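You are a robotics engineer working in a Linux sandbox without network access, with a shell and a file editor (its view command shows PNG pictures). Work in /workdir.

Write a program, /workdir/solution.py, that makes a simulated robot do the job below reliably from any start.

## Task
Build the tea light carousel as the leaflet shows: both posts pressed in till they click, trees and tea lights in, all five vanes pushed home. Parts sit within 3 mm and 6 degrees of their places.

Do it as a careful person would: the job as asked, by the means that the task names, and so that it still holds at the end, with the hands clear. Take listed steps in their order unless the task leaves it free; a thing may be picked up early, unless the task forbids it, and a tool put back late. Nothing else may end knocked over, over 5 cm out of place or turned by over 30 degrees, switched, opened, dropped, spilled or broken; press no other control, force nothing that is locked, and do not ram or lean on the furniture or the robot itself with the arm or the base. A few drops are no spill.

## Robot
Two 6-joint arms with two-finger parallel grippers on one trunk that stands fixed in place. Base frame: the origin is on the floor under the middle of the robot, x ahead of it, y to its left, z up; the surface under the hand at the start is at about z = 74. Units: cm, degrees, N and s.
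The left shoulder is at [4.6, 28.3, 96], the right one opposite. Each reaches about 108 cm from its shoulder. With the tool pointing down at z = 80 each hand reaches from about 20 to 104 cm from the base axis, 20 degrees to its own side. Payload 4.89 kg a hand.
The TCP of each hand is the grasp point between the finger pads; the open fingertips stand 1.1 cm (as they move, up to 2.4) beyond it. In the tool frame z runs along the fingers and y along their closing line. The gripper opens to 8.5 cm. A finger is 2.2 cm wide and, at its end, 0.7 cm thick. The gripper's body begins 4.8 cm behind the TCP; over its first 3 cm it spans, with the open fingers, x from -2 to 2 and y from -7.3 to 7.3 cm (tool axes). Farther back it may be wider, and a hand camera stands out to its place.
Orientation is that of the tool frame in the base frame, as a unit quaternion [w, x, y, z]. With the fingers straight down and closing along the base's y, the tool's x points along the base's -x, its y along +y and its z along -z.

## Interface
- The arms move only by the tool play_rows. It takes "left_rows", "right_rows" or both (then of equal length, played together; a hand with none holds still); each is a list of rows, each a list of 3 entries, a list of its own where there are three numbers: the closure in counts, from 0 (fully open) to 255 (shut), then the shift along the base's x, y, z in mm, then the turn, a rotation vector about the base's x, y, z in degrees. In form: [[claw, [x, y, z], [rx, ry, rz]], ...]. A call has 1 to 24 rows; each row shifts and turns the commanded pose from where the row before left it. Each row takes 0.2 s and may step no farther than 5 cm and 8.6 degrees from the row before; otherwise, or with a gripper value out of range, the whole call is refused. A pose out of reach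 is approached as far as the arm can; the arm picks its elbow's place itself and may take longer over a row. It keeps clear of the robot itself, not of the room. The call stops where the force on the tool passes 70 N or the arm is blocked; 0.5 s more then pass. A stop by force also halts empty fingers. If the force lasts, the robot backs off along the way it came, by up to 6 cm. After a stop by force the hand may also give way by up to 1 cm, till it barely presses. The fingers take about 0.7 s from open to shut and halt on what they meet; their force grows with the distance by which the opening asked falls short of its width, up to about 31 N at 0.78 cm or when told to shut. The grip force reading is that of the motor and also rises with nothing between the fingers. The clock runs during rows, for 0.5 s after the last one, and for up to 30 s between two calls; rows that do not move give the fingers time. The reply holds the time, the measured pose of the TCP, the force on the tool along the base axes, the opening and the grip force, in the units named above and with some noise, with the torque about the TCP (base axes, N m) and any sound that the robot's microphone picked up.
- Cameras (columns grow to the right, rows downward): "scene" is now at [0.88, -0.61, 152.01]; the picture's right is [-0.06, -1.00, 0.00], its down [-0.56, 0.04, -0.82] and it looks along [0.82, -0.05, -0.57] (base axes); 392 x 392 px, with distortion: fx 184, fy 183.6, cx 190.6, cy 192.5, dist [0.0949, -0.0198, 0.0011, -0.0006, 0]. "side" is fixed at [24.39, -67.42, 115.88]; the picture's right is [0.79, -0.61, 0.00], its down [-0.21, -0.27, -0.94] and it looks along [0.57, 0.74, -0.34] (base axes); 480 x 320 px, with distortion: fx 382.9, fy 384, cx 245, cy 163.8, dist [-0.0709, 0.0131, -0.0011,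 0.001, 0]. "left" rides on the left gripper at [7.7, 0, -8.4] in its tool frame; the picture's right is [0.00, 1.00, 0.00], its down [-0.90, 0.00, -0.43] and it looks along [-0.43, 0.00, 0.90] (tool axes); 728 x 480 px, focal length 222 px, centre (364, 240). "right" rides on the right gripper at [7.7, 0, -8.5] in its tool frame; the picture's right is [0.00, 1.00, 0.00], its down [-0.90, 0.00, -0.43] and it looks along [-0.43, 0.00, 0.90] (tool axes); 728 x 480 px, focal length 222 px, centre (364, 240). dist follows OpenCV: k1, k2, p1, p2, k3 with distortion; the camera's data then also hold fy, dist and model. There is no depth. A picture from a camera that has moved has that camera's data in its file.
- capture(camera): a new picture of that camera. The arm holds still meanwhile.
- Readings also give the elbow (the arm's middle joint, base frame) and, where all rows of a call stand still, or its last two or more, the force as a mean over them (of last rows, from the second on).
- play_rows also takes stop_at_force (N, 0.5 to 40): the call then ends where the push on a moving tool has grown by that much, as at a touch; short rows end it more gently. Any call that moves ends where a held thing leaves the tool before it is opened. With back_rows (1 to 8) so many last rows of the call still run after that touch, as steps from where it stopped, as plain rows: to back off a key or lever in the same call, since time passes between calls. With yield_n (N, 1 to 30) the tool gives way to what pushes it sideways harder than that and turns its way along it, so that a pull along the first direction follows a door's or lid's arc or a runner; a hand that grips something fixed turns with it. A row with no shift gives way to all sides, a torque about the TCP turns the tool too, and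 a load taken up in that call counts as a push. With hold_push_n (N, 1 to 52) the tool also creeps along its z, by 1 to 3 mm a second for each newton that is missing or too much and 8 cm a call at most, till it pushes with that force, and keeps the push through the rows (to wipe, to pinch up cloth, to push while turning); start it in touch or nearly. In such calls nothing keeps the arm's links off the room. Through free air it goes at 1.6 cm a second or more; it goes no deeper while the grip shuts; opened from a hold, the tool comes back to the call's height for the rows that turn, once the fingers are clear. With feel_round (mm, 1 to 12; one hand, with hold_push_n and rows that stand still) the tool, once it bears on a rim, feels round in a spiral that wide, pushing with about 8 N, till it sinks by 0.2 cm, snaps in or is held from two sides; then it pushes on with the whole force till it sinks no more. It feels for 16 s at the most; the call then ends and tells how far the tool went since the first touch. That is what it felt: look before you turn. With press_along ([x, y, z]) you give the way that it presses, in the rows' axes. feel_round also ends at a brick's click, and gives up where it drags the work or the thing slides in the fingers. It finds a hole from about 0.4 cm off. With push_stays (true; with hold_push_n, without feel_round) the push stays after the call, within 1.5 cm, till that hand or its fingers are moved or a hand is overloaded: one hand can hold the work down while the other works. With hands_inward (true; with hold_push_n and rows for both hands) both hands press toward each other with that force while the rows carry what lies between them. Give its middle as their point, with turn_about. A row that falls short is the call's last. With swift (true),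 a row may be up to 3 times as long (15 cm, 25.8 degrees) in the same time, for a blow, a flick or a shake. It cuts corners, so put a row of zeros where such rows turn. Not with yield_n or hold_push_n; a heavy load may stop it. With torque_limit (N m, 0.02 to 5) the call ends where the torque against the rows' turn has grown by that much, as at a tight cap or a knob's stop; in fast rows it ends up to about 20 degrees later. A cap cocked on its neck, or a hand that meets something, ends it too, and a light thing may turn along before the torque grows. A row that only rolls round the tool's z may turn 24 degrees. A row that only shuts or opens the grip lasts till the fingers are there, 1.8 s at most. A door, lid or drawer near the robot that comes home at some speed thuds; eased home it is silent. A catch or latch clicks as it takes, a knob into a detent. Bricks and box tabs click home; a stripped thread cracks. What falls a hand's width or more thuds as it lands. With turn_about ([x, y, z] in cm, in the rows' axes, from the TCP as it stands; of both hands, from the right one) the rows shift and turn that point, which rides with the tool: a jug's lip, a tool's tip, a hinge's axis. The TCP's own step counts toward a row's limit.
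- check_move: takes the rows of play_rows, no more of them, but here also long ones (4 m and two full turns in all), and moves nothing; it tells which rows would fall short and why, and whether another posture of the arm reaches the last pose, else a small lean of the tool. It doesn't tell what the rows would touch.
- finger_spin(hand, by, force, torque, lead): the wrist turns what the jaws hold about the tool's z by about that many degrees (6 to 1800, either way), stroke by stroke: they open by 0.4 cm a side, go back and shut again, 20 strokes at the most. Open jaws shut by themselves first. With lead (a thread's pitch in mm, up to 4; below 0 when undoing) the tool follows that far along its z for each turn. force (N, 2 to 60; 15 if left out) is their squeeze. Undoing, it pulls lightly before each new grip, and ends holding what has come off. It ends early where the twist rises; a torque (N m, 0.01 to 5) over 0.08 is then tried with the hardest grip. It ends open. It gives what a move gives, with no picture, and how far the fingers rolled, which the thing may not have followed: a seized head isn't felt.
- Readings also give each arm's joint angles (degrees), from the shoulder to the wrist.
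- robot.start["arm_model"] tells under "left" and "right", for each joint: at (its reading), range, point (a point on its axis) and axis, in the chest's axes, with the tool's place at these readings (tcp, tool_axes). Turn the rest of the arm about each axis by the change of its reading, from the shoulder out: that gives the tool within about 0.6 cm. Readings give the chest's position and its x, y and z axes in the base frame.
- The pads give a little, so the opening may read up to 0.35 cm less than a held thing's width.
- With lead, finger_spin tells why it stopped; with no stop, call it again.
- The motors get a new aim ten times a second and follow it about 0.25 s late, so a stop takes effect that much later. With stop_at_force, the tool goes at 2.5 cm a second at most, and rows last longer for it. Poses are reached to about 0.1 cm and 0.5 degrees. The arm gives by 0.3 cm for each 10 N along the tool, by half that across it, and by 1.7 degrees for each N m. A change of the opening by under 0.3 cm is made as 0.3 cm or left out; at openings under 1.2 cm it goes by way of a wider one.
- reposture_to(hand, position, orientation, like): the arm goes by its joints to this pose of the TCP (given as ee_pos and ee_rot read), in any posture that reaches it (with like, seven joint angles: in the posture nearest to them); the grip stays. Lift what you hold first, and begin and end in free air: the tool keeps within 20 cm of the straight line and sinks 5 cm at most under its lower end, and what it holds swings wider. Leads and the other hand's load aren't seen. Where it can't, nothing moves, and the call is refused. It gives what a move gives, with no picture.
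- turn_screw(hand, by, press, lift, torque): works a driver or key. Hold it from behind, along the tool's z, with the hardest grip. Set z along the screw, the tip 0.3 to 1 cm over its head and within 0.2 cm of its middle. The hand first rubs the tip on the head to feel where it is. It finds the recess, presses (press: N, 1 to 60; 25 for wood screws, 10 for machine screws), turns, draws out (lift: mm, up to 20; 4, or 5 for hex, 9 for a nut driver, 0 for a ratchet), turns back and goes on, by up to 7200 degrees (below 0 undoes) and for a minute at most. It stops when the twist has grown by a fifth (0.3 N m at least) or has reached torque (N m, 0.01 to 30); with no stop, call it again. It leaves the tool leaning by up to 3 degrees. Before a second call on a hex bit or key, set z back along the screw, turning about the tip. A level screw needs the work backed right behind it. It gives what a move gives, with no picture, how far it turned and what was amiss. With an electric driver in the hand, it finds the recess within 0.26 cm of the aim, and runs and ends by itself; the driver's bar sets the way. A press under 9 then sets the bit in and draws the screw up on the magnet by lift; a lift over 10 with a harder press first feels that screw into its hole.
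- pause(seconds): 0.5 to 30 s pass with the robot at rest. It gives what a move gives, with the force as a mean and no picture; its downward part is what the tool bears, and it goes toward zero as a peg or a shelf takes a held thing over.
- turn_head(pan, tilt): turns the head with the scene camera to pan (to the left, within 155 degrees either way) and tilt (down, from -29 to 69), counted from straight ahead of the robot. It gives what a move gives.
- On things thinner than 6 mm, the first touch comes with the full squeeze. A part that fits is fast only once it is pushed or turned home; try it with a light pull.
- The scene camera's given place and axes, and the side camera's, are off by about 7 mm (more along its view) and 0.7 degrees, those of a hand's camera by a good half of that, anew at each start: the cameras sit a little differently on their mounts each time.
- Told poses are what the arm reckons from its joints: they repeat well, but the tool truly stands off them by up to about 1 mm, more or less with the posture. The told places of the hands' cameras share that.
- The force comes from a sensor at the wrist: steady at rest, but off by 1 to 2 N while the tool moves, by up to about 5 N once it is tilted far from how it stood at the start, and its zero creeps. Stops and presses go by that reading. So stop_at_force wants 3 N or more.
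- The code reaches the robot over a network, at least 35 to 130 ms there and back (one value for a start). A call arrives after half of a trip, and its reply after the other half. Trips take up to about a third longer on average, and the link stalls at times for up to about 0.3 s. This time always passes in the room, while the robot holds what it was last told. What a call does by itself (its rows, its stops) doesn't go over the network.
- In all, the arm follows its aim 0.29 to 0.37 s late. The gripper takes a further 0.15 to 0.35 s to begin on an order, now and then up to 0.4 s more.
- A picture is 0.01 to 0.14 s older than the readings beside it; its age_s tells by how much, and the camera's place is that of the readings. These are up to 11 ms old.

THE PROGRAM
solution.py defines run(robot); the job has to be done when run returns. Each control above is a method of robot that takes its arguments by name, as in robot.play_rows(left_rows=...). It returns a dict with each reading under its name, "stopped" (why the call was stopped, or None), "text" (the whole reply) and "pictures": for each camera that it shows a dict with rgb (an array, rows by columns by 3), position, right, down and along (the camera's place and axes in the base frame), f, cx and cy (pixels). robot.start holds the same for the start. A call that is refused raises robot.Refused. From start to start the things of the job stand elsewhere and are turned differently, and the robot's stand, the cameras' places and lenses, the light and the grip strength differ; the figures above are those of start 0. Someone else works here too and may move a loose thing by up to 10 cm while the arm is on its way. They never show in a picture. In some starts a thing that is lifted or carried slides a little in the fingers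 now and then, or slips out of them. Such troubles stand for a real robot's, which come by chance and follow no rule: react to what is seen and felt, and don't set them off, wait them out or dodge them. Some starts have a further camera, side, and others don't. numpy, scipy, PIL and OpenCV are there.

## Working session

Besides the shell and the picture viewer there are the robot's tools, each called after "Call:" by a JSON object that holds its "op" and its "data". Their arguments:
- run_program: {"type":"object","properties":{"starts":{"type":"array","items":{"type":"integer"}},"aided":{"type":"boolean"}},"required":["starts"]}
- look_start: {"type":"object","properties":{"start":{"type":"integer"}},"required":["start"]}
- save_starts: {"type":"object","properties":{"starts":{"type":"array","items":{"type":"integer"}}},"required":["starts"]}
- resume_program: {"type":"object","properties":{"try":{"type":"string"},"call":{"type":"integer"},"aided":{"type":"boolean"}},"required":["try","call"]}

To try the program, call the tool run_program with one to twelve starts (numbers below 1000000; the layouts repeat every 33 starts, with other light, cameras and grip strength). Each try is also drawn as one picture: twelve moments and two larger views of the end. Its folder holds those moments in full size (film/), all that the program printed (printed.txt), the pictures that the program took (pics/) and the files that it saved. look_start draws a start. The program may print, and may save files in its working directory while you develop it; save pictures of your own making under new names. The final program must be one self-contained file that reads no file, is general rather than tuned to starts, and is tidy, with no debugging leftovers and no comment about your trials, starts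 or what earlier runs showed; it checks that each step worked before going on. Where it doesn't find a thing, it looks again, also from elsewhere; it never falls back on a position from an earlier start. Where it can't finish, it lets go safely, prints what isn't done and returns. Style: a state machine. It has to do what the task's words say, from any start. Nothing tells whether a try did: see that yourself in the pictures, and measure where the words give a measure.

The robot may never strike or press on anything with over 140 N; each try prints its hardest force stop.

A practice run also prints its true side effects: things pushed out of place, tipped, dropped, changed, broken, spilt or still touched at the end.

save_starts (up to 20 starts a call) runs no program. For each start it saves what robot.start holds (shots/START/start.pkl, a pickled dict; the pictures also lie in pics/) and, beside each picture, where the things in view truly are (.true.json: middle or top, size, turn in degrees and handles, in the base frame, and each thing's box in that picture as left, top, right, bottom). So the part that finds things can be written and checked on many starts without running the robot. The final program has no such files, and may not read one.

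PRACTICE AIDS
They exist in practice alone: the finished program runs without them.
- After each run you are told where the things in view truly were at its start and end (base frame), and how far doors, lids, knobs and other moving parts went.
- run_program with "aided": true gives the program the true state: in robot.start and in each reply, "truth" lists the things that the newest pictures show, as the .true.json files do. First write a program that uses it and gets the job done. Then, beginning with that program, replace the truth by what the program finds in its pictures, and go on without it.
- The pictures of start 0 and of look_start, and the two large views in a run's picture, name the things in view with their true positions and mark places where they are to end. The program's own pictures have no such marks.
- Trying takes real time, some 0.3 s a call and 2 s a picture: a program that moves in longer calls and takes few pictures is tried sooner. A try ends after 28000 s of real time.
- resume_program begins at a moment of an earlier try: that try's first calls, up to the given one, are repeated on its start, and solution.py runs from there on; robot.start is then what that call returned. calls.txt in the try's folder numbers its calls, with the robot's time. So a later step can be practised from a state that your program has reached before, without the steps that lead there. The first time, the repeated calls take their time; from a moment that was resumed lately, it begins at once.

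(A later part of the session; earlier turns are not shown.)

```bash
cd /workdir/src; cat g_plan.py
```

```text
# --------------------------------------------------------------------------- grasps and seats

SLACK = 1.1                # how much wider than the part the fingers open
APPROACH = 4.0             # the last stretch to a part, along the fingers
HOVER = 1.0                # how far before its seat a part is lined up
CUP_SQUEEZE = 0.38         # a tea light's thin cup gets only this much, for about 8 N
VANE_GRIP = 5.9            # from the end of the tab
SIDE_PLAY = {"light": 0.2, "hub": 0.4, "vane": 0.3}


def from_above(pitch, low):
    """A grip on an upright part with the pads' lowest corner at height low, just before the axis."""
    before = np.interp(pitch, [0, 20, 45], [PAD_HALF, 0.4, 0.3])
    return from_aside(pitch, low, 2 * PAD_HALF * np.cos(np.radians(pitch)) - before, abs(pitch - 25) / 40)


def from_aside(pitch, low, beyond, cost):
    """A grip with the pads' lowest corner at height low and their other corner that far beyond the axis."""
    c, s = np.cos(np.radians(pitch)), np.sin(np.radians(pitch))
    return pitch, (beyond - PAD_HALF * c, 0, low + PAD_HALF * s), cost


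def by_edges(pitch, depth, cost):
    """A grip on a vane's straight edges with the pads' lowest corner that far below its middle plane."""
    return pitch, (VANE_GRIP, 0, PAD_HALF * abs(np.sin(np.radians(pitch))) - depth), cost


class Hold:
    """The grips that suit a kind of part, as tool poses (grip, side, 4, 4) in its frame.

    A grip is given as the tool's pitch, the place of the fingertips and a cost.
    """

    def __init__(self, kind, width, sides, grips):
        self.width, self.spins = width, np.array([yawed(360 / sides * side) for side in range(sides)])
        self.closed = width - CUP_SQUEEZE if kind == "light" else 0.0
        self.least = max(width - 0.55, self.closed + 0.1)
        balls = gripper_balls(width + SLACK)
        poses, costs = [], []
        for pitch, tip, cost in grips:
            for roll in (0, 180):
                R = tool_turn(0, pitch, roll)
                pose = frame(R, np.array(tip) - fingertip(width) * R[:, 2])
                if np.min(SHAPES[kind].distance(carry(pose, balls[:, :3])) - balls[:, 3]) > 0.2:
                    poses.append(pose)
                    costs.append(cost + roll / 180 * (5.0 if kind == "vane" else 0.7))
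        self.poses, self.costs = self.spins @ np.array(poses)[:, None], np.array(costs)[:, None]


HOLDS = {kind: Hold(kind, *rest) for kind, *rest in [
    ("turntable", 2.15, 30, [from_above(pitch, DISC + 0.25) for pitch in (0, 15, 30, 45)]),
    ("tree", 2.2, 30, [from_above(pitch, TREE_PEG + 0.18) for pitch in (0, 15, 30, 45)]
     + [from_aside(pitch, low, beyond, 1.5 + 6 * (0.95 - beyond))
        for pitch, low in ((54, 0.42), (60, 0.46), (66, 0.5)) for beyond in (0.71, 0.79, 0.87, 0.95)]
     + [from_aside(pitch, 0.1, beyond, 3 * (0.75 - beyond)) for pitch in (75, 87, 99, 111) for beyond in (0.45, 0.75)]),
    ("light", 3.8, 30, [from_above(pitch, 0.7) for pitch in (0, 15, 30, 45)]),
    ("post", 1.4, 30, [from_aside(pitch, low, beyond, abs(pitch - 45) / 30 + 1.5 * (1.5 - beyond))
                       for pitch in (30, 45, 60, 75, 90) for low in (6.5, 9.0) for beyond in (1.5, 0.65)]),
    ("bridge", 2.6, 2, [from_above(pitch, 0.15) for pitch in (0, 10, 20, 30, 40)]),
    ("spindle", 1.0, 30, [from_aside(pitch, 11.2, beyond, abs(pitch - 55) / 30 + 1.5 * (1.4 - beyond))
                          for pitch in (30, 42, 55, 68, 85) for beyond in (1.4, 0.44)]),
    ("hub", 5.2, 30, [from_above(pitch, 0.3) for pitch in (0, 15, 30, 45)]),
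    ("vane", 3.6, 1, [by_edges(pitch, 0.55 + abs(pitch) / 150, abs(pitch - 6) / 12) for pitch in (-12, 0, 6, 12, 18, 24)]
     + [by_edges(0, 0.3, 2.0), by_edges(0, 0.12, 4.0)])]}


def kept_off(kind, grasps):
    """By how much the fingertips, landing on the turntable, keep a tree from going all the way in."""
    tips = grasps[..., 2, 3] + fingertip(HOLDS[kind].width) * grasps[..., 2, 2] - PAD_HALF * np.abs(grasps[..., 2, 0])
    return np.maximum(TREE_PEG - tips, 0) * (kind == "tree")


def backed(tool, by):
    """Tool poses drawn back along the fingers."""
    return tool @ frame(None, (0, 0, -by))


def strain(arm, tools, width, skip, give=0.0):
    """How tight the worst of a series (step, ..., 4, 4) of tool poses is in reach and room; infinite where it fails."""
    cost = np.full(tools.shape[1:-2], np.inf)
    within = arm.kinematics.solve(tools)[1].min(0) > 0.3 - give
    if within.any():
        _, reach, gaps = arm.judge(tools[:, within], width, skip)
        tight = 3 * np.exp(-reach / 2) + np.exp(-gaps / 0.4).sum(0)
        cost[within] = np.where(gaps.min(0) > -0.05 - give, tight, np.inf).max(0)
    return cost


def delivery_strain(arm, part, grasps, seat, give=0.0):
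    """The strain of taking a part to its seat with these grasps, letting go and drawing back."""
    width, short = HOLDS[part.kind].width, kept_off(part.kind, grasps) * (seat.depth > 0)
    grasps = shifted(grasps, (short + 0.1 * (short > 0))[..., None] * UP)
    tools = np.array([stop @ grasps for stop in seat.stops()])
    leaving = np.array([backed(tools[-1], by) for by in (0, APPROACH / 2, APPROACH)])
    cost = np.maximum(strain(arm, tools, width, [part], give), strain(arm, leaving, width + SLACK, [part], give))
    return np.where(short < 0.4 + give / 2, cost, np.inf)


class Plan:
    """The best grasp by which an arm can take a part to a seat or, without one, just hold it."""

    def __init__(self, arm, part, seat=None):
        self.arm, self.part, self.seat, self.cost = arm, part, seat, np.inf
        hold = HOLDS[part.kind]
        ends = [part.pose] + [part.pose @ END_FOR_END] * (part.kind == "spindle" and part.tilt > 45)
        takings = [hold.costs + strain(arm, np.array([backed(pose @ hold.poses, by) for by in (0, APPROACH / 2, APPROACH)]),
                                       hold.width + SLACK, [part]) for pose in ends]
        if np.isinf(takings).all():
            return
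        delivery = delivery_strain(arm, part, hold.poses, seat) if seat else np.zeros(hold.poses.shape[:2])
        last_roll = arm.kinematics.solve((seat.goal if seat else part.pose) @ hold.poses)[0][..., 5]
        for pose, taking in zip(ends, takings):
            first_roll = arm.kinematics.solve(pose @ hold.poses)[0][..., 5]
            for spin in range(0, len(hold.spins), len(hold.spins) // seat.symmetry) if seat else [0]:
                costs = taking + np.roll(delivery, -spin, 1) + np.abs(first_roll - np.roll(last_roll, -spin, 1)) / 200
                if costs.min() < self.cost:
                    self.cost, self.pose = costs.min(), pose
                    self.grasp = hold.poses[np.unravel_index(costs.argmin(), costs.shape)]


def cheapest(plans):
    """The best of some plans, or None if none of them works."""
    best = min(plans, key=lambda plan: plan.cost, default=None)
    return best if best and np.isfinite(best.cost) else None


class Push:
    """The best pose from which an arm's shut fingertips, starting at a spot, can push a part the given way.

    A vane jams in its slot unless it is pushed along its middle, so it is met with one edge of the fingers.
    A part that slides along the ground is met with their lowest corners.
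    """

    TURNS = np.array([tool_turn(yaw, pitch, roll) for pitch in (0, 10, 20, 30)
                      for yaw in range(-90, 91, 30) for roll in range(-80, 100, 20)])
    CORNERS = gripper_balls(0)[:8, :3][np.abs(gripper_balls(0)[:8, 1]) > 0]

    def __init__(self, arm, part, spot, way, by_edge=False):
        self.arm, self.part, self.way = arm, part, way
        ways = unit(way) @ self.TURNS
        costs = 6 * np.abs(np.arccos(ways[:, 2]) - np.arccos(-UP @ unit(way))) + self.TURNS[:, 2, 2] + 1
        contacts = np.tile(fingertip(0) * UP, (len(ways), 1))
        if by_edge:
            contacts = self.CORNERS[np.argmax(ways @ self.CORNERS.T, 1)] - 1.1 * UP
            costs += np.abs(np.degrees(np.arctan2(np.abs(ways[:, 1]), np.abs(ways[:, 0]))) - 35) ** 2 / 150
        elif not way[2]:
            heights = self.TURNS[:, 2] @ self.CORNERS.T
            lowest = heights < heights.min(1, keepdims=True) + 0.05
            contacts = lowest @ self.CORNERS / lowest.sum(1, keepdims=True)
            costs += 8 * np.abs(ways[:, 0] * ways[:, 1])
        tools = np.array([frame(R, spot - R @ contact) for R, contact in zip(self.TURNS, contacts)])
        costs += np.maximum(strain(arm, np.array([tools, shifted(tools, APPROACH * UP)]), 0.0, []),
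                            strain(arm, shifted(tools, way)[None], 0.0, [part]))
        costs += np.abs(arm.kinematics.solve(tools)[0][:, 5] - arm.kinematics.solve(arm.aim)[0][5]) / 200
        self.cost, self.tool = costs.min(), tools[costs.argmin()]


def shoves(room, part):
    """Where the shut fingertips can start, and their way from there, to slide a part to more room; the best first."""
    centres, radii = carry(part.pose, part.shape.balls[:, :3]), part.shape.balls[:, 3]
    ways = np.array(circle(3.0, 0, 12) + circle(6.0, 0, 12))
    askew = np.abs(ways[:, 0] * ways[:, 1]) / np.sum(ways ** 2, 1)
    ways = carry(yawed(heading(part.pose[:3, part.half.argmax()])), ways)
    gaps = room.gaps(centres + np.linspace(0, 1, 9)[:, None, None, None] * ways[:, None], radii, [part])
    before, after = (np.abs(carry(inverse(room.board.pose), part.middle + by)[..., :2]) for by in (0, ways))
    free = np.all(gaps > np.minimum(gaps[:, :1], 0) - 0.15, (0, 1)) & np.all(after <= np.maximum(before, MAT_HALF - 2), 1)
    gains = np.minimum((room.elbow_room(centres + ways[:, None], part) - radii).min(1), FAR) - 4 * askew
    height = np.min(centres[:, 2] - radii) + min(0.4, 0.7 * part.half.min())
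    for way in ways[free][np.argsort(-gains[free])]:
        along, across = np.array([unit(way), np.cross(UP, unit(way))]) @ (centres - part.middle).T
        spot = part.middle + (np.min((along - radii)[np.abs(across) < radii + PAD_HALF]) - 1.6) * unit(way)
        yield np.array([*spot[:2], height]), way + 0.7 * unit(way)


class Seat:
    """The place of one part in the frame of the part that bears it, and how deep it goes in there.

    A part in a tight seat is fitted to the pictures as one with its bearer.
    """

    def __init__(self, kind, bearer, place, depth, symmetry=30, tight=False):
        self.kind, self.bearer, self.place, self.depth = kind, bearer, place, depth
        self.symmetry, self.tight = symmetry, tight
        self.part, self.home, self.pushes = None, False, 0
        self.borne = []
        if bearer:
            bearer.borne.append(self)

    @property
    def goal(self):
        return self.bearer.part.pose @ self.place

    @property
    def rest(self):
        """The pose of the part once it is let go."""
        return self.goal @ VANE_SAG if self.kind == "vane" else self.goal

    @property
    def way_out(self):
        return self.goal[:3, 0 if self.kind == "vane" else 2]

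    @property
    def bearing(self):
        """The heading at which the seat lies from its bearer's axis."""
        return heading((self.goal - self.bearer.part.pose)[:3, 3])

    @property
    def standout(self):
        """How far the part stands out of the seat."""
        return self.way_out @ (self.part.pose - self.goal)[:3, 3]

    def drawn(self, by):
        return shifted(self.goal, by * self.way_out)

    def stops(self):
        return [self.drawn(by) for by in (self.depth + HOVER + 1.5, self.depth, 0)]

    def load(self):
        """The part in this seat with all that it bears."""
        return [self.part] + [part for seat in self.borne if seat.part for part in seat.load()]

    def body(self):
        return [self.part] + [seat.part for seat in self.borne if seat.part and seat.tight]

    def vacate(self):
        self.part, self.home, self.pushes = None, False, 0
        for seat in self.borne:
            seat.vacate()

    def move(self, pose):
        change = pose @ inverse(self.part.pose)
        for part in self.load():
            part.pose = change @ part.pose

    def misfit(self, pose):
        """By how many cm and degrees a part at this pose is off the seat."""
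        middle = Thing(self.kind, pose).centre
        off = carry(pose, middle) - carry(self.rest, middle)
        along = off @ self.way_out
        across = np.linalg.norm(off - along * self.way_out) - SIDE_PLAY.get(self.kind, 0.1)
        return max(abs(along), across), angle_between(pose[:3, 2], self.rest[:3, 2])

    def holds(self, pose):
        distance, angle = self.misfit(pose)
        return distance < 0.28 and angle < 7.0


class RestingPlace:
    """A free spot on the mat where a part can be put down, to be taken up again in a better way."""

    depth, way_out, bearer, part = 0.0, UP, None, None

    def __init__(self, part, spot, yaw):
        lying = part.kind in ("post", "spindle") or (part.kind == "tree" and part.tilt > 45)
        R = turn([0, 0, yaw]) @ turn([0, LYING_TILT[part.kind] if lying else 0, 0])
        balls = part.shape.balls
        height = {"vane": 0.75, "post": 1.5, "spindle": 1.5}.get(part.kind, -np.min(balls[:, :3] @ R[2] - balls[:, 3]))
        self.goal = frame(R, spot - R @ part.centre * [1, 1, 0] + height * UP)
        self.kind, self.symmetry = part.kind, len(HOLDS[part.kind].spins)

    def drawn(self, by):
        return shifted(self.goal, by * UP)

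    def stops(self):
        return [self.drawn(by) for by in (HOVER + 1.5, 0.1)]


def roomy_spots(room, part):
    """A few spots on the mat that have room for a part, nearest the robot's middle first."""
    grid = lattice(*(np.arange(3 - half, half - 2.9, 2.0) for half in MAT_HALF), [0.0])
    spots = carry(room.board.pose, grid)
    spare = room.elbow_room(spots + 0.5 * UP, part) - np.linalg.norm(part.half)
    score = np.where(spare > 0.8, np.minimum(spare, 5.0) - np.linalg.norm(spots[:, :2], axis=1) / 10, -np.inf)
    for _ in range(5):
        if np.isfinite(score.max()):
            spot = spots[score.argmax()]
            score[np.linalg.norm(spots - spot, axis=1) < 7] = -np.inf
            yield spot


def resting_places(room, part):
    yaws = (180, 150, 210, 120, 240) if part.kind in LYING_TILT else (0,) if part.kind == "vane" else (90,)
    return (RestingPlace(part, spot, yaw) for spot in roomy_spots(room, part) for yaw in yaws)


def leaflet():
    """The seats in the leaflet's order, from the base up."""
    base = Seat("base", None, None, 0)
    turntable = Seat("turntable", base, yawed(90, BEARING_TOP * UP), PIN, symmetry=2)
    trees = [Seat("tree", turntable, frame(None, (x, 0, DISC - TREE_PEG)), TREE_PEG, tight=True) for x in (-TREE_SPAN, TREE_SPAN)]
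    lights = [Seat("light", base, frame(None, (x, 0, CUP_FLOOR)), CUP_RIM) for x in (-CUP_SPAN, CUP_SPAN)]
    posts = [Seat("post", base, frame(None, (0, y, -POST_PEG)), POST_PEG, tight=True) for y in (-POST_SPAN, POST_SPAN)]
    bridge_height = POST_SHOULDER - POST_PEG
    bridge = Seat("bridge", base, yawed(90, bridge_height * UP), POST_PEG, symmetry=2, tight=True)
    spindle = Seat("spindle", base, frame(None, SPINDLE_FOOT * UP), bridge_height + BRIDGE_THICKNESS - SPINDLE_FOOT)
    hub = Seat("hub", spindle, frame(None, (SPINDLE_LENGTH - HUB_BORE) * UP), HUB_BORE)
    vanes = [Seat("vane", hub, slot_frame(i) @ frame(None, (-SLOT_DEPTH, 0, 0)), SLOT_DEPTH, symmetry=1, tight=True) for i in range(5)]
    return [base, turntable, *trees, *lights, *posts, bridge, spindle, hub, *vanes]
```

```bash
cd /workdir/src; cat e_room.py
```

```text
# --------------------------------------------------------------------------- the room

TABLE_HEIGHT = 74.0
SIDE_ROOM = 68.0           # the arms stay within this distance of the board's middle, sideways
FAR = 4.0                  # gaps wider than this are all alike


def disc(radius):
    size = 2 * round(radius / Votes.STEP) + 1
    return cv2.getStructuringElement(cv2.MORPH_ELLIPSE, (size, size))


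def tidied(mask, close, clear):
    """The mask with its gaps filled and its specks removed, up to the given radii."""
    mask = cv2.morphologyEx(mask.astype(np.uint8), cv2.MORPH_CLOSE, disc(close))
    return cv2.morphologyEx(mask, cv2.MORPH_OPEN, disc(clear)) > 0


def nearest(views, spot):
    return sorted(views, key=lambda view: np.linalg.norm(view.pose[:3, 3] - spot))[:4]


class Room:
    """Where the table, the board, the kit's parts and the clutter round them are."""

    def __init__(self):
        self.table, self.table_edge = TABLE_HEIGHT, 0.0
        self.board = None
        self.parts = []
        self.phantoms = []    # what a close look has shown to be no part
        self.clutter, self.clutter_corner = np.full((1, 1, 1), np.inf), np.zeros(3)

    @property
    def mat(self):
        return self.table + MAT_RISE

    def others(self, *parts):
        return [part for part in self.parts if part not in parts]

    def find_board(self, views):
        """Looks for a blue rectangle of the mat's size; tells whether there is one."""
        votes = Votes(views, (35, -90, self.mat), (125, 90, self.mat + 0.1), within=80.0)
        labels, count = ndimage.label(tidied(votes.level(self.mat)[BLUE] > 0.45, 1.2, 0.8))
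        for label in range(1, count + 1):
            corners = cv2.boxPoints(cv2.minAreaRect(np.argwhere(labels == label).astype(np.float32))) * Votes.STEP
            short, long = sorted((corners[1] - corners[0], corners[2] - corners[1]), key=np.linalg.norm)
            if np.all(np.abs(np.linalg.norm([short, long], axis=1) - 2 * MAT_HALF) < 4.0):
                self.board = Thing("board", yawed(wrap(heading(long) - 90, 180), votes.low + [*corners.mean(0), 0]))
                return True
        return False

    def votes_round_board(self, views, height, within):
        middle = self.board.pose[:3, 3]
        return Votes(views, middle - [28, 58, MAT_RISE], middle + [32, 58, height], within)

    def map_clutter(self, views):
        """Notes the table's near edge, the racks on the board and the bulky things beside it."""
        votes = self.votes_round_board(views, 3.0, 75.0)
        shape = votes.seen.shape
        ground = votes.places(np.arange(votes.seen.size).reshape(shape)[..., 0])
        local = carry(inverse(self.board.pose), ground)[..., :2]
        on_board = np.all(np.abs(local) < MAT_HALF + BOARD_RIM, -1)
        before = (np.abs(local[..., 1]) < MAT_HALF[1]) & (local[..., 0] < 0) & ~on_board
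        bare = votes.level(self.table)[DULL] > 0.6
        rows = np.flatnonzero(before.sum(1) > 50)
        rows = rows[(bare & before).sum(1)[rows] > 0.45 * before.sum(1)[rows]]
        self.table_edge = min(ground[rows, 0, 0].min(initial=np.inf), ground[on_board, 0].min()) - 0.5
        racks = tidied(votes.level(self.mat + RACK_RISE - 0.3)[BROWN] > 0.45, 1.2, 0.8) & on_board
        plain = np.maximum(*(votes.level(z)[[BLUE, DULL]].sum(0) for z in (self.table + 0.4, self.table + 2.4)))
        beside = ~on_board & (ground[..., 0] > self.table_edge + 8) & (votes.seen[..., 2] >= 3)
        heaps = tidied((plain < 0.25) & beside, 1.2, 2.8)
        heaps = ndimage.distance_transform_edt(ndimage.binary_fill_holes(heaps)) * Votes.STEP
        tops = np.where(heaps > 0, self.table + 2 + 2.5 * heaps, np.where(racks, self.mat + RACK_RISE, 0))
        solid = votes.low[2] + Votes.STEP * np.arange(80) < tops[..., None]
        self.clutter = ndimage.distance_transform_edt(~solid, Votes.STEP).astype(np.float32) - Votes.STEP / 2
        self.clutter_corner = votes.low

    def clutter_distance(self, points):
        cells = np.moveaxis((points - self.clutter_corner) / Votes.STEP, -1, 0)
        return ndimage.map_coordinates(self.clutter, cells, order=1, mode="constant", cval=99.0)

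    def gaps(self, points, radii, skip=()):
        """How far sets of balls with centres (..., n, 3) stay from each obstacle, as an array (obstacle, ...)."""
        ahead, above = self.table_edge - points[..., 0], points[..., 2] - self.table
        table = np.hypot(np.maximum(ahead, 0), np.maximum(above, 0)) + np.minimum(np.maximum(ahead, above), 0)
        gaps = [table - radii, self.clutter_distance(points) - radii]
        if self.board:
            gaps.append(SIDE_ROOM - np.abs(points[..., 1] - self.board.pose[1, 3]) - radii)
            gaps += [thing.clearance(points, radii, FAR) for thing in [self.board] + self.others(*skip)]
        return np.minimum([gap.min(-1) for gap in gaps], FAR)

    def elbow_room(self, points, part):
        """How far points are from the clutter and from all parts but one."""
        return np.min([self.clutter_distance(points)] + [other.clearance(points, cap=20.0) for other in self.others(part)], 0)

    def settle(self, part, views):
        """Fits a loose part to the views, and gives the share of its edges that are seen."""
        pose, support = settle(part.kind, part.pose, views, self.others(part))
        if part.kind == "spindle" and pose[2, 2] > 0.9 and pose[2, 3] < self.mat + 2.8:
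            pose = shifted(pose, (self.mat - pose[2, 3]) * pose[:3, 2] / pose[2, 2])    # the rack hides its foot
        if part.kind in ("light", "hub") and 0.99 < pose[2, 2]:    # their lean is hard to see
            upright = frame(swing(pose[:3, 2], UP) @ pose[:3, :3], pose[:3, 3])
            upright, backing = fit(part.shape, upright, views, leeway(0.2, 0.03, 3.0), WIDE[2:], self.others(part))
            if backing > support - 0.06:
                pose, support = upright, backing
        middle = carry(pose, part.centre)
        if part.kind == "vane" and pose[2, 2] > 0.99 and abs(middle[2] - self.mat - part.half[2]) < 0.3:    # flat on the mat
            pose = yawed(heading(pose[:3, 0]), (*middle[:2], self.mat + part.half[2])) @ frame(None, -part.centre)
        part.pose = pose
        return support

    def could_hold(self, part, slack=0.0):
        """Whether a part can really be where it seems to be: borne by something, and not in the place of something else."""
        centres, radii = carry(part.pose, part.shape.balls[:, :3]), part.shape.balls[:, 3]
        others = self.others(part)
        gaps = np.array([self.clutter_distance(centres) - radii] + [other.clearance(centres, radii) for other in others])
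        heights = np.minimum(centres[:, 2] - radii - self.table, self.board.clearance(centres, radii))
        rise = heights.max() if part.kind == "spindle" else heights.min()
        if np.min(centres[:, 2] - radii) < self.table - 1.0 or (rise > 1.3 + slack and gaps.min() > 0.6 + slack):
            return False
        local = carry(inverse(self.board.pose), centres)
        on_rim = (np.abs(np.max(np.abs(local[:, :2]) - MAT_HALF, 1) - BOARD_RIM / 2) < 1.0) & (local[:, 2] < 0.9)
        if part.kind == "spindle" and on_rim.mean() > 0.8:    # the rim looks just like it
            return False
        if part.middle[0] < self.table_edge - 1 or self.clutter_distance(part.middle[None])[0] < -0.15:
            return False
        return not any(np.mean(gap < -0.55) > 0.25 or np.linalg.norm(other.middle - part.middle) < 1.2 for other, gap in zip(others, gaps[1:]))

    def identify(self, kind, count, votes, views):
        """Adds up to count parts of a kind, those that both colours and edges speak for, and gives them."""
        found, doubtful = [], []

        def accept(part):
            if len(found) < count and self.could_hold(part):
                found.append(part)
                self.parts.append(part)

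        for pose in votes.search(kind):
            if len(found) == count or len(doubtful) > 14:
                break
            part = Thing(kind, pose)
            if self.could_hold(part, slack=1.5):
                middle = part.middle
                support = self.settle(part, nearest(views, middle)) * (np.linalg.norm(part.middle - middle) < 3.5)
                support *= 0.8 ** sum(other.kind == kind and np.linalg.norm(other.middle - middle) < 2.5 for other in self.phantoms)
                if support > CERTAIN:
                    accept(part)
                else:
                    doubtful.append((support, part))
        for support, part in sorted(doubtful, key=lambda candidate: -candidate[0]):
            if support > RECOGNISED:
                accept(part)
        return found
```

```bash
cd /workdir/src; cat f_arm.py
```

```text
# --------------------------------------------------------------------------- the arm

FULL_WIDTH = 8.5
LINK_RADIUS = 5.2
ROUTE_GAP = 1.6            # wanted between the arm and anything else, away from a route's ends
ROUTE_HEIGHT = 8.0         # wanted between the TCP and the mat, away from a route's ends
LIGHT_PUSH = 1.2           # the loose base stands firm against this force at the hub
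PARK = np.array([44.0, 44.0, 104.0])


class Setback(Exception):
    """A step went wrong in a way that calls for a fresh look."""


class Dropped(Setback):
    """The part has left the fingers."""


class Arm:
    """One arm: its moves, its fingers and its camera."""

    def __init__(self, robot, hand, room):
        self.robot, self.hand, self.room = robot, hand, room
        self.side = 1 if hand == "left" else -1
        self.kinematics = Kinematics(robot.start, hand)
        self.eye = Eye()
        self.reading = robot.start
        self.aim = self.pose
        self.claw = 0
        self.held = None
        self.in_hand = self.as_gripped = None
        self.clicked = False
        self.bias = np.array([0.02, 0.0])    # how far beyond and beside its seat a part has to be aimed

    @property
    def pose(self):
        w, x, y, z = self.reading[self.hand + "_ee_rot"]
        return frame(Rotation.from_quat([x, y, z, w]).as_matrix(), self.reading[self.hand + "_ee_pos"])

    @property
    def width(self):
        return self.reading[self.hand + "_width"]

    @property
    def force(self):
        return np.array(self.reading.get(self.hand + "_mean force", self.reading[self.hand + "_force"]))

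    def play(self, poses, still=0, touch=None):
        """Plays a row for each pose. Tells whether the tool got there without the touch that was looked out for."""
        poses = list(poses)
        poses += [poses[-1] if poses else self.aim] * still
        options = {"stop_at_force": touch} if touch else {}
        for first in range(0, len(poses), 24):
            chain = [self.aim] + poses[first:first + 24]
            rows = [[self.claw, (10 * (B[:3, 3] - A[:3, 3])).tolist(), turn_of(B[:3, :3] @ A[:3, :3].T).tolist()]
                    for A, B in zip(chain, chain[1:])]
            self.reading = self.robot.play_rows(**{self.hand + "_rows": rows}, **options)
            self.aim = chain[-1]
            self.clicked |= any(row.startswith("heard") and ("snap" in row or "click" in row) for row in self.reading["text"].splitlines())
            stopped = self.reading["stopped"]
            if stopped or apart(self.aim, self.pose)[0] > 2.5:
                way = unit(chain[-1][:3, 3] - chain[0][:3, 3])
                self.aim = shifted(self.aim, way * (way @ (self.pose - self.aim)[:3, 3])) if touch else self.pose
            if self.held and ("left the tool" in (stopped or "") or self.width < HOLDS[self.held.kind].least):
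                raise Dropped(f"the {self.held.kind} slipped out of the fingers")
            if stopped and not touch:
                raise Setback(stopped)
            if stopped:
                return False
        return True

    def arrive(self, poses, touch=None):
        """Like play, for poses that end in free air: it makes sure that the tool stands at the last one."""
        for _ in range(3):
            if not self.play(poses, still=2, touch=touch):
                return False
            distance, angle = apart(poses[-1], self.pose)
            if distance < 0.14 and angle < 0.8:
                self.aim = blend(self.aim, self.pose, 0.3)
                break
            self.aim = self.pose
            poses = line(self.aim, poses[-1], 1.0)
        if distance > 0.5 or angle > 2.5:
            raise Setback("the arm did not get where it was sent")
        return True

    def slide(self, goal, step=1.0):
        self.arrive(line(self.aim, goal, step))

    def feel(self, goal, step, touch):
        """Moves straight toward goal; tells whether it got there without meeting anything."""
        return self.play(line(self.aim, goal, step), touch=touch)

    def probe(self, goal, step, rest):
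        """Moves toward goal till a light resistance is met; the force is weighed against rest after each step."""
        way = unit((goal - self.aim)[:3, 3])
        for pose in line(self.aim, goal, step):
            if (rest - self.force) @ way < LIGHT_PUSH:
                self.play([pose], still=2)

    def relax(self):
        """Stops pushing on what the tool bears on."""
        self.play(line(self.aim, self.pose, 0.5))

    def set_fingers(self, width):
        self.claw = int(np.clip(round((FULL_WIDTH - width) * 30), 0, 255))

    def grip(self, width):
        self.set_fingers(width)
        self.play([], still=2)

    def picture(self):
        return View(self.robot.capture(camera=self.hand)["pictures"][self.hand], self.eye, self.width)

    def judge(self, poses, width, skip=(), load=None):
        """For tool poses: the postures, the margin of reach, and the gap to each obstacle.

        load is a part's shape and its pose in the tool frame.
        """
        balls = gripper_balls(width)
        balls[:, 3] += np.where(balls[:, 2] < fingertip(width) - 3.5, 0.4, 0)
        if load:
            shape, in_hand = load
            balls = np.vstack([balls, np.column_stack([carry(in_hand, shape.balls[:, :3]), shape.balls[:, 3]])])
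        q, reach = self.kinematics.solve(poses)
        joints = self.kinematics.place(q)[1]
        links = np.concatenate([joints, (joints[..., 1:, :] + joints[..., :-1, :]) / 2], -2)
        centres = np.concatenate([balls[:, :3] @ np.swapaxes(poses[..., :3, :3], -1, -2) + poses[..., None, :3, 3], links], -2)
        radii = np.concatenate([balls[:, 3], np.full(links.shape[-2], LINK_RADIUS)])
        other_hand = np.linalg.norm(centres[..., :2] - PARK[:2] * [1, -self.side], axis=-1) - radii - 16
        return q, np.minimum(reach, other_hand.min(-1)), self.room.gaps(centres, radii, skip)

    def leg(self, A, B):
        """Poses from A to B with the TCP on the straight line and the wrist's joints turning evenly."""
        distance, angle = apart(A, B)
        (a, b), _ = self.kinematics.solve(np.array([A, B]))
        if angle < 20 and abs(a[5] - b[5]) < 120:
            return np.array(line(A, B, 1.0))
        shares = np.linspace(0, 1, 2 + int(max(distance, np.abs(b - a)[[0, 3, 4, 5]].sum() / 3.5)))[1:, None]
        poses = self.kinematics.place(a + shares * (b - a))[0]
        poses[:, :3, 3] = A[:3, 3] + shares * (B[:3, 3] - A[:3, 3])
        poses[-1] = B
        return poses

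    def route(self, goal, width):
        """The shortest of some simple ways to goal that keeps clear of everything, as legs of poses with their reach and gaps."""
        skip = (self.held,)
        load = self.held and (self.held.shape, self.in_hand)
        ends = np.array([self.aim, goal])
        _, end_reach, end_gaps = self.judge(ends, width, skip, load)
        end_gaps = np.minimum(0.7 * end_gaps, end_gaps - 0.1)
        gates = []
        for end in ends:
            home = unit((self.kinematics.shoulder - end[:3, 3]) * [1, 1, 0])
            offsets = [rise * UP + back * home for rise, back in
                       ((0, 0), (2, 0), (4, 0), (8, 0), (14, 0), (21, 0), (4, 4), (9, 7), (16, 10), (23, 12), (1, 8), (4, 16), (0, 24))]
            gates.append([shifted(end, offset) for offset in offsets + [-6 * end[:3, 2], -12 * end[:3, 2]]])
        judged = {}

        def clear_leg(key, A, B, roomy):
            if key not in judged:
                poses = self.leg(A, B)
                judged[key] = poses, *self.judge(poses, width, skip, load)[1:]
            poses, reach, gaps = judged[key]
            away = np.linalg.norm(poses[:, None, :3, 3] - ends[:, :3, 3], axis=2)
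            wanted = np.minimum((end_gaps[:, None] + 0.2 * roomy * away).min(2), ROUTE_GAP if roomy else ROUTE_GAP / 2)
            lowest = np.minimum((ends[:, 2, 3] - 0.5 + 0.4 * away).min(1), self.room.mat + ROUTE_HEIGHT)
            return np.all(gaps >= wanted) and np.all(poses[:, 2, 3] > lowest) and reach.min() > min(0.1, end_reach.min() - 0.1)

        def length(pair):
            stops = np.array([ends[0], gates[0][pair[0]], gates[1][pair[1]], ends[1]])[:, :3, 3]
            return np.linalg.norm(np.diff(stops, axis=0), axis=1).sum()

        for roomy in (True, False):    # if need be, the first and last legs may pass closer to things
            for i, j in sorted(np.ndindex(len(gates[0]), len(gates[1])), key=length):
                legs = [((i, None), ends[0], gates[0][i], roomy)] * (i > 0) + [((None, j), gates[1][j], ends[1], roomy)] * (j > 0)
                if all(clear_leg(*leg) for leg in legs + [((i, j), gates[0][i], gates[1][j], True)]):
                    return [judged[key] for key in ((i, None), (i, j), (None, j)) if key in judged]
        return None

    def travel(self, goal):
        """Goes to goal by a clear route, slowly where it is close to something. Tells whether there is a route."""
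        legs = self.route(goal, self.width if self.held else max(self.width, FULL_WIDTH - self.claw / 30))
        if not legs:
            return False
        rows, last = [], self.aim
        for poses, _, gaps in legs:
            steps = np.clip(1.3 * gaps.min(0), 1.0, 3.2 if self.held else 4.6)
            for pose, following, step in zip(poses, poses[1:], steps):
                distance, angle = apart(last, following)
                if distance > step or angle > 8.4:
                    rows += line(last, pose, 4.9, 8.5)
                    last = pose
            rows += line(last, poses[-1], 4.9, 8.5) + [poses[-1]]
            last = poses[-1]
        self.arrive(rows[:-1])
        return True

    def park(self):
        goal = frame(tool_turn(0, 10), PARK * [1, self.side, 1])
        self.set_fingers(FULL_WIDTH)
        if apart(self.aim, goal)[0] > 1.0 and not self.travel(goal):
            raise Setback(f"the {self.hand} arm has no clear way back")

    def picture_from(self, poses):
        """A list with a picture from the first of these tool poses that can be reached, or an empty one."""
        _, reach, gaps = self.judge(np.array(poses), FULL_WIDTH)
        for pose in np.array(poses)[(reach > 0.5) & (gaps.min(0) > 2.2)]:
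            if self.travel(pose):
                return [self.picture()]
        return []

    def look(self, spots, distance, count=2, skip=(), slant=38.0, rolling=False):
        """Pictures of some spots from about that distance and slant, each from another side."""
        middle = spots.mean(0)
        ahead = heading(middle - self.kinematics.shoulder)
        turns = np.array([tool_turn(ahead + yaw, pitch, roll) for yaw in range(-75, 76, 25)
                          for pitch in range(0, 61, 15) for roll in (0, -75, 75, -150, 150)])
        ranges = np.repeat(distance * np.array([1.0, 1.25, 1.6]), len(turns))
        turns = np.tile(turns, (3, 1, 1))
        sights = turns @ turn([0, -11, 0])[:, 2]
        eyes = middle - ranges[:, None] * sights
        poses = np.array([frame(R, eye - R @ MOUNT[:3, 3]) for R, eye in zip(turns, eyes)])
        q, reach, gaps = self.judge(poses, FULL_WIDTH)
        lines = spots[:, None, None] + np.arange(1.0, 12.0, 0.8)[:, None] * unit(eyes - spots[:, None])[:, :, None]
        hidden = np.mean(self.room.gaps(lines, 0.0, skip).min(0) < 0.25, 0)
        cost = 3 * (ranges / distance - 1) + 5 * hidden + np.abs(np.degrees(np.arccos(-sights[:, 2])) - slant) / 30
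        cost[(reach < 0.8) | (gaps.min(0) < 2.2)] = np.inf
        self.set_fingers(FULL_WIDTH)
        views = []
        for _ in range(count + 6):
            best = np.argmin(cost + np.abs(q - self.kinematics.solve(self.aim)[0]).sum(1) / 300)
            if len(views) == count or np.isinf(cost[best]):
                break
            if self.travel(poses[best]):
                if self.width < FULL_WIDTH - 0.3:
                    self.grip(FULL_WIDTH)
                views.append(self.picture())
                cost += 3 * np.exp(-np.degrees(np.arccos(np.clip(sights @ sights[best], -1, 1))) / 30)
                cost += 4 * rolling * np.exp(-np.abs(q[:, 5] - q[best, 5]) / 50)
            cost[best] = np.inf
        return views
```

```bash
cd /workdir/src; sed -n 436,500p h_job.py; cat z_debug.py; cat lg.sh; cat t_tab.py
```

```text
        fitted = sorted((seat for seat in wanted.bearer.borne if seat.part), key=lambda seat: sense * wrap(seat.bearing - HANDY_BEARING))
        return next(filter(None, (cheapest([Plan(self.arms[1], seat.part, seat)]) for seat in fitted)), None)

    # ----------------------------------------------------------------------- fitting one part

    def aim(self):
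        seat = self.seat
        spots = [seat.drawn(seat.depth)[:3, 3]]
        if seat.kind == "bridge":
            spots = carry(seat.drawn(seat.depth), [(-POST_SPAN, 0, 0), (POST_SPAN, 0, 0)])
        views = self.arm.look(np.array(spots), 17.0, skip=seat.bearer.body(), slant=55.0 if seat.kind in ("hub", "vane") else 38.0)
        if self.locate_bearer(seat, views):
            self.views, self.aimed = [], seat.bearer.part.pose
            return State.PICK if seat.part else State.FIND
        if seat.kind != "vane":
            raise Setback(f"the {seat.bearer.kind} is not where it was")
        self.setbacks += 1
        return State.GAUGE

    def find(self):
        part = self.part
        expected = Thing(part.kind, part.pose)
        for farther in (0.0, 4.0):
            self.views = self.look_at(part, farther)
            support = self.room.settle(part, self.views)
            if support > 0.58 and self.room.could_hold(part):
                return State.PICK if self.plan else State.SHOVE
            if support < 0.35:
                break
        self.forget(part)
        self.room.phantoms.append(expected)
        raise Setback(f"the {part.kind} is not where it was")

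    def shove(self):
        part, rest = self.part, self.part.pose
        self.setbacks += 1
        if self.can_grip(part):
            return State.CHOOSE
        for spot, way in shoves(self.room, part):
            pushes = [Push(arm, part, spot, way) for arm in self.arms]
            part.pose = shifted(rest, way)
            helps = cheapest(pushes) and self.can_grip(part)
            part.pose = rest
            if helps:
                start, arm = self.get_ready(pushes).tool, self.arm
                arm.feel(shifted(start, way), 0.3, 10.0)
                back = shifted(arm.pose, -0.7 * unit(way))
                part.pose = shifted(rest, (back - start)[:3, 3])
                arm.arrive(line(arm.aim, back, 0.4) + line(back, shifted(back, APPROACH * UP), 1.0))
                self.room.settle(part, self.look_at(part, 3.0))
                return State.CHOOSE
        raise Setback(f"the {part.kind} cannot be gripped where it lies")

    def pick(self):
        arm, part, seat, hold = self.arm, self.part, self.seat, HOLDS[self.part.kind]
        plan = cheapest([Plan(arm, part, seat)])
        if not plan:
            self.setbacks += 1
            return State.CHOOSE
        part.pose = plan.pose
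        arm.set_fingers(hold.width + SLACK)
        if not arm.travel(backed(part.pose @ plan.grasp, APPROACH)):
            raise Setback(f"there is no clear way to the {part.kind}")
        view, others = arm.picture(), self.room.others(part)
        pose, support = fit(part.shape, part.pose, [view], leeway(0.1, 1.0), FINE, others)


# ---- development wrapper
import pickle, time, os, traceback
np.set_printoptions(suppress=True, linewidth=200, precision=2)
RESUME = None
STOP = 5
LOG = open('log.txt', 'w'); DBG = dict(n=0, truth=[], views=[], fits=[], t0=time.time(), sim=0)
def note(*a): print(*a, file=LOG, flush=True)
class Spy:
    def __init__(s, r): s.r = r; s.Refused = r.Refused; s.start = r.start
    def play_rows(s, **k):
        o = s.r.play_rows(**k); DBG['n'] += 1; DBG['sim'] = o['time']; h = 'left' if 'left_rows' in k else 'right'
        ex = [l for l in o['text'].split('\n') if not l.startswith(('time', 'left', 'right', 'chest', 'head'))]
        if o['stopped'] or ex or DBG.get('v'): note('    #%d' % DBG['n'], h[0], len(k[h + '_rows']), o[h + '_ee_pos'], o.get(h + '_mean force', o[h + '_force']), 'w', o[h + '_width'], (o['stopped'] or '')[:60], ' | '.join(ex)[:100] if not o['stopped'] else '')
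        return o
    def capture(s, **k):
        o = s.r.capture(**k); DBG['n'] += 1; DBG['truth'] = o.get('truth') or []; return o
_pic = Arm.picture
def _picture(s):
    v = _pic(s); v.n = DBG['n']; v.hand = s.hand; cv2.imwrite('v%03d.png' % v.n, v.rgb[:, :, ::-1].astype(np.uint8)); return v
Arm.picture = _picture
_play = Arm.play
def _p(s, poses, still=0, touch=None):
    poses = list(poses); q0 = s.kinematics.solve(s.aim)[0]; r = _play(s, poses, still, touch)
    if poses and r and not touch and DBG['state'] not in ('PRESS',):
        d, a = apart(poses[-1], s.pose)
        if d > 0.3 or a > 1.5:
            q, m = s.kinematics.solve(np.array(poses)); note('    #%d OFF %.2f %.1f' % (DBG['n'], d, a), len(poses), 'from', q0.round(), 'want', poses[-1][:3, 3], q[-1].round(), 'm%.1f' % m.min(), 'got', s.pose[:3, 3], s.kinematics.solve(s.pose)[0].round(), s.reading[s.hand + '_joint angles'], [l for l in s.reading['text'].split('\n') if 'allow' in l or 'short' in l])
    return r
Arm.play = _p
def true_of(kind, p):
    c = [t for t in DBG['truth'] if kind in t['name'].split()[-1]]
    if not c: return ''
    t = min(c, key=lambda t: np.linalg.norm(p - t['centre'])); return 'true %s t%s y%s' % (np.array(t['centre']), t.get('tilt'), t.get('yaw'))
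def plain(sh): return [(m.kind, m.pose.copy()) for m in sh.members] if isinstance(sh, Group) else [(next(k for k in SHAPES if SHAPES[k] is sh), np.eye(4))]
_fit = fit; _settle = settle; _best = best_fit; depth = [0]
def rec(tag, sh, guess, views, others, res, prior=None):
    if depth[0] or not views: return
    m = plain(sh); th = Thing(m[0][0], res[0] @ m[0][1]); g = Thing(m[0][0], guess @ m[0][1])
    DBG['fits'].append(dict(tag=tag, state=DBG['state'], members=m, guess=guess, prior=prior, pose=res[0], support=res[1], others=[(o.kind, o.pose.copy()) for o in others], views=[(v.n, v.hand, v.tool, v.eye.mount.copy(), v.width, v.f, v.centre, v.eye.cast) for v in views], truth=DBG['truth']))
    note('   f%d %s %s%s v%s s%.2f %s t%.1f y%.0f d%s r%.1f' % (len(DBG['fits']) - 1, tag, th.kind, '+%d' % (len(m) - 1) if len(m) > 1 else '', [v.n for v in views], res[1], th.middle, th.tilt, heading(th.pose[:3, 0]), th.middle - g.middle, apart(th.pose, g.pose)[1]), true_of(th.kind, th.middle))
def nested(f, *a):
    depth[0] += 1
    try: return f(*a)
    finally: depth[0] -= 1
def fit(sh, guess, views, prior, sigmas=FINE, others=(), start=None):
    r = nested(_fit, sh, guess, views, prior, sigmas, others, start)
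    if start is None: rec('fit', sh, guess, views, others, r, prior)
    return r
_weigh = Job.weigh_up_grip
def _w(s, v):
    a = s.arm.in_hand; _weigh(s, v); d = apart(a @ frame(None, s.part.centre), s.arm.in_hand @ frame(None, s.part.centre))
    if d[0] > 0.2 or d[1] > 3: note('   SLIP %.2f %.1f' % d, s.part.middle, 't%.1f' % s.part.tilt, true_of(s.part.kind, s.part.middle))
Job.weigh_up_grip = _w
_step = Job.step_tab
def _s(s, inward, across=0 * UP):
    v = DBG['v']; DBG['v'] = False; _step(s, inward, across); DBG['v'] = v
    p, a = s.load_on_tab(); w = s.seat.way_out; side = np.cross(UP, w); up = np.cross(w, side)
    tab = (s.arm.pose @ DBG['in0'] - DBG['goal0'])[:3, 3]
    note('    T#%d d%.2f z%.2f s%.2f F(%.1f %.1f %.1f)' % (DBG['n'], s.seat.depth - s.shortfall(), tab @ up, tab @ side, p, a @ side, a @ up))
Job.step_tab = _s
def best_fit(sh, guesses, views, prior, sigmas, others):
    r = nested(_best, sh, guesses, views, prior, sigmas, others); rec('best', sh, min(guesses, key=lambda g: apart(g, r[0])[1]), views, others, r, prior); return r
def settle(kind, rough, views, others):
    r = nested(_settle, kind, rough, views, others)
    if DBG['state'] != 'IDENTIFY' or r[1] > 0.4: rec('settle', SHAPES[kind], rough, views, others, r)
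    return r
def snapshot(j):
    P = j.room.parts; r = j.room
    return dict(room=(r.table, r.table_edge, r.board.pose, r.clutter_corner), parts=[(p.kind, p.pose.copy()) for p in P], seats=[(P.index(s.part) if s.part in P else None, s.home) for s in j.seats], arms=[(a.eye.mount, a.eye.cast, a.claw, a.aim) for a in j.arms], arm=j.arms.index(j.arm))
def restore(j, folder, call):
    D = pickle.load(open('/workdir/runs/%s/dbg.pkl' % folder, 'rb')); d = D['snaps'][call]; r = j.room
    r.table, r.table_edge, b, r.clutter_corner = d['room']; r.board = Thing('board', b); r.clutter = D['clutter'].astype(np.float32); r.parts = [Thing(k, frame(Rotation.from_matrix(T[:3, :3]).as_matrix(), T[:3, 3])) for k, T in d['parts']]
    for s, (i, h) in zip(j.seats, d['seats']): s.part = None if i is None else r.parts[i]; s.home = h
    for a, x in zip(j.arms, d['arms']): a.eye.mount, a.eye.cast, a.claw, a.aim = x
    j.record = len(j.base.load())
    j.arm = j.arms[d['arm']]; j.calibrated = True; DBG['n'] = call
def run(robot):
    spy = Spy(robot); state = State.FIND_BOARD; snaps = {}
    resumed = robot.start.get('time', 9) > 1
    if resumed:
        spy.start = dict(pickle.load(open('/workdir/runs/%s/dbg.pkl' % RESUME[0], 'rb'))['start'], **robot.start); spy.start.update({k: v for k, v in robot.pause(seconds=0.5).items()})
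    j = Job(spy)
    if resumed: restore(j, *RESUME); DBG['n'] += 1; state = State.CHOOSE
    try:
        while state is not State.DONE:
            DBG['state'] = state.name; DBG['v'] = state.name in ('INSERT', 'FIND_SLOT', 'EASE_IN', 'WITHDRAW', 'PRESS', 'TURN_HUB', 'PRESS_ON_TOP', 'PUSH_HOME')
            if state is State.CHOOSE: snaps[DBG['n']] = snapshot(j)
            note('#%d %s sim%.0f real%.0f' % (DBG['n'], state.name, DBG['sim'], time.time() - DBG['t0']))
            if state is State.FIND_SLOT: DBG['in0'], DBG['goal0'] = j.arm.in_hand.copy(), j.seat.goal
            n = j.setbacks; last = state; state = j.step(state)
            if j.setbacks > n: note('  !!! SETBACK in', last.name, j.setbacks)
            if last is State.CHOOSE and j.plan: note('   plan', j.arm.hand, j.part.kind, j.part.middle, '->', j.seat.goal[:3, 3], 'cost %.1f pitch %.0f' % (j.plan.cost, angle_between(j.plan.grasp[:3, 2], -UP)))
            if last is State.ALIGN and state in (State.INSERT, State.FIND_SLOT): note('   target', j.tool_at(j.seat.depth)[:3, 3], 'way', j.seat.way_out)
            if last in (State.INSERT, State.WITHDRAW) and state is State.ALIGN: note('  !!! MISS', j.part.kind); print('miss', j.part.kind, end='; ')
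            if j.setbacks > STOP or time.time() - DBG['t0'] > 6000: print('too long'); break
    except Exception:
        print(traceback.format_exc()[-700:]); note(traceback.format_exc())
    print('calls %d sim %.0f real %.0f' % (DBG['n'], DBG['sim'], time.time() - DBG['t0']))
    pickle.dump(dict(snaps=snaps, fits=DBG['fits'], clutter=j.room.clutter.astype(np.float16), start={k: v for k, v in spy.start.items() if k != 'pictures'}), open('dbg.pkl', 'wb'))
# lg.sh RUN START FROM TO [pattern to drop]
awk -v a=$3 -v b=$4 '/^#/{n=substr($1,2)+0} n>=a&&n<=b' /workdir/runs/$(printf %03d $1)_start$2/log.txt | grep -v -E "${5:-^$}" | sed -e 's/ true / T/' -e 's/  */ /g' -e 's/\[ /[/g' -e 's/ sim[0-9]* real[0-9]*//' -e 's/stopped in row \([0-9]*\).*/STOP\1/' | awk '/^#/{printf "%s ", $0; next}{print}' | cut -c1-${6:-170}
import re,sys,numpy as np
np.set_printoptions(suppress=True,precision=2,linewidth=200)
def nums(s): return np.array([float(x) for x in re.findall(r'-?\d+\.?\d*',s)])
for start in sys.argv[2:]:
  L=open('/workdir/runs/%03d_start%s/log.txt'%(int(sys.argv[1]),start)).read().split('\n'); print('START',start)
  st=None;rows=[];n0=None;ev=''
  for l in L:
    m=re.match(r'#(\d+) (\w+)',l)
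    if m:
        st=m[2]
        if st=='FIND_SLOT': rows=[];n0=m[1];ev=''
        if st=='EASE_IN': k=len(rows)
        if st in('TURN_HUB','WITHDRAW') and n0:
            R=np.array(rows) if rows else np.zeros((1,6)); c=np.flatnonzero(R[:,3]>1.2); c0=c[0] if len(c) else -1
            f=lambda r:'d%.2f z%.2f s%.2f'%tuple(r[:3])
            print('  #%s v%s h%s | n%d press%d max%.1f | 1st %s | end %s F(%.1f %.1f %.1f) %s%s'%(n0,est,bear,len(R),len(c),R[:,3].max(),f(R[c0]),f(R[-1]),*R[-1,3:],st[:4],ev)); n0=None
    if 'thud' in l: ev+=' THUD'
    m=re.search(r'f\d+ (fit|best) (\S+) v\S+ s(\S+) \[(.*?)\] t(\S+) y(\S+) d.*true \[(.*?)\] t(\S+) y(\S+)',l)
    if m and st=='ALIGN':
        dy=(float(m[6])-float(m[9])+36)%72-36
        s='%s t%s/%s dy%.0f'%(m[3],m[5],m[8],dy)
        if m[1]=='fit': est=s; bear=''
        else: bear=s
    if l.startswith('    T#'): rows.append(nums(l)[1:])
```

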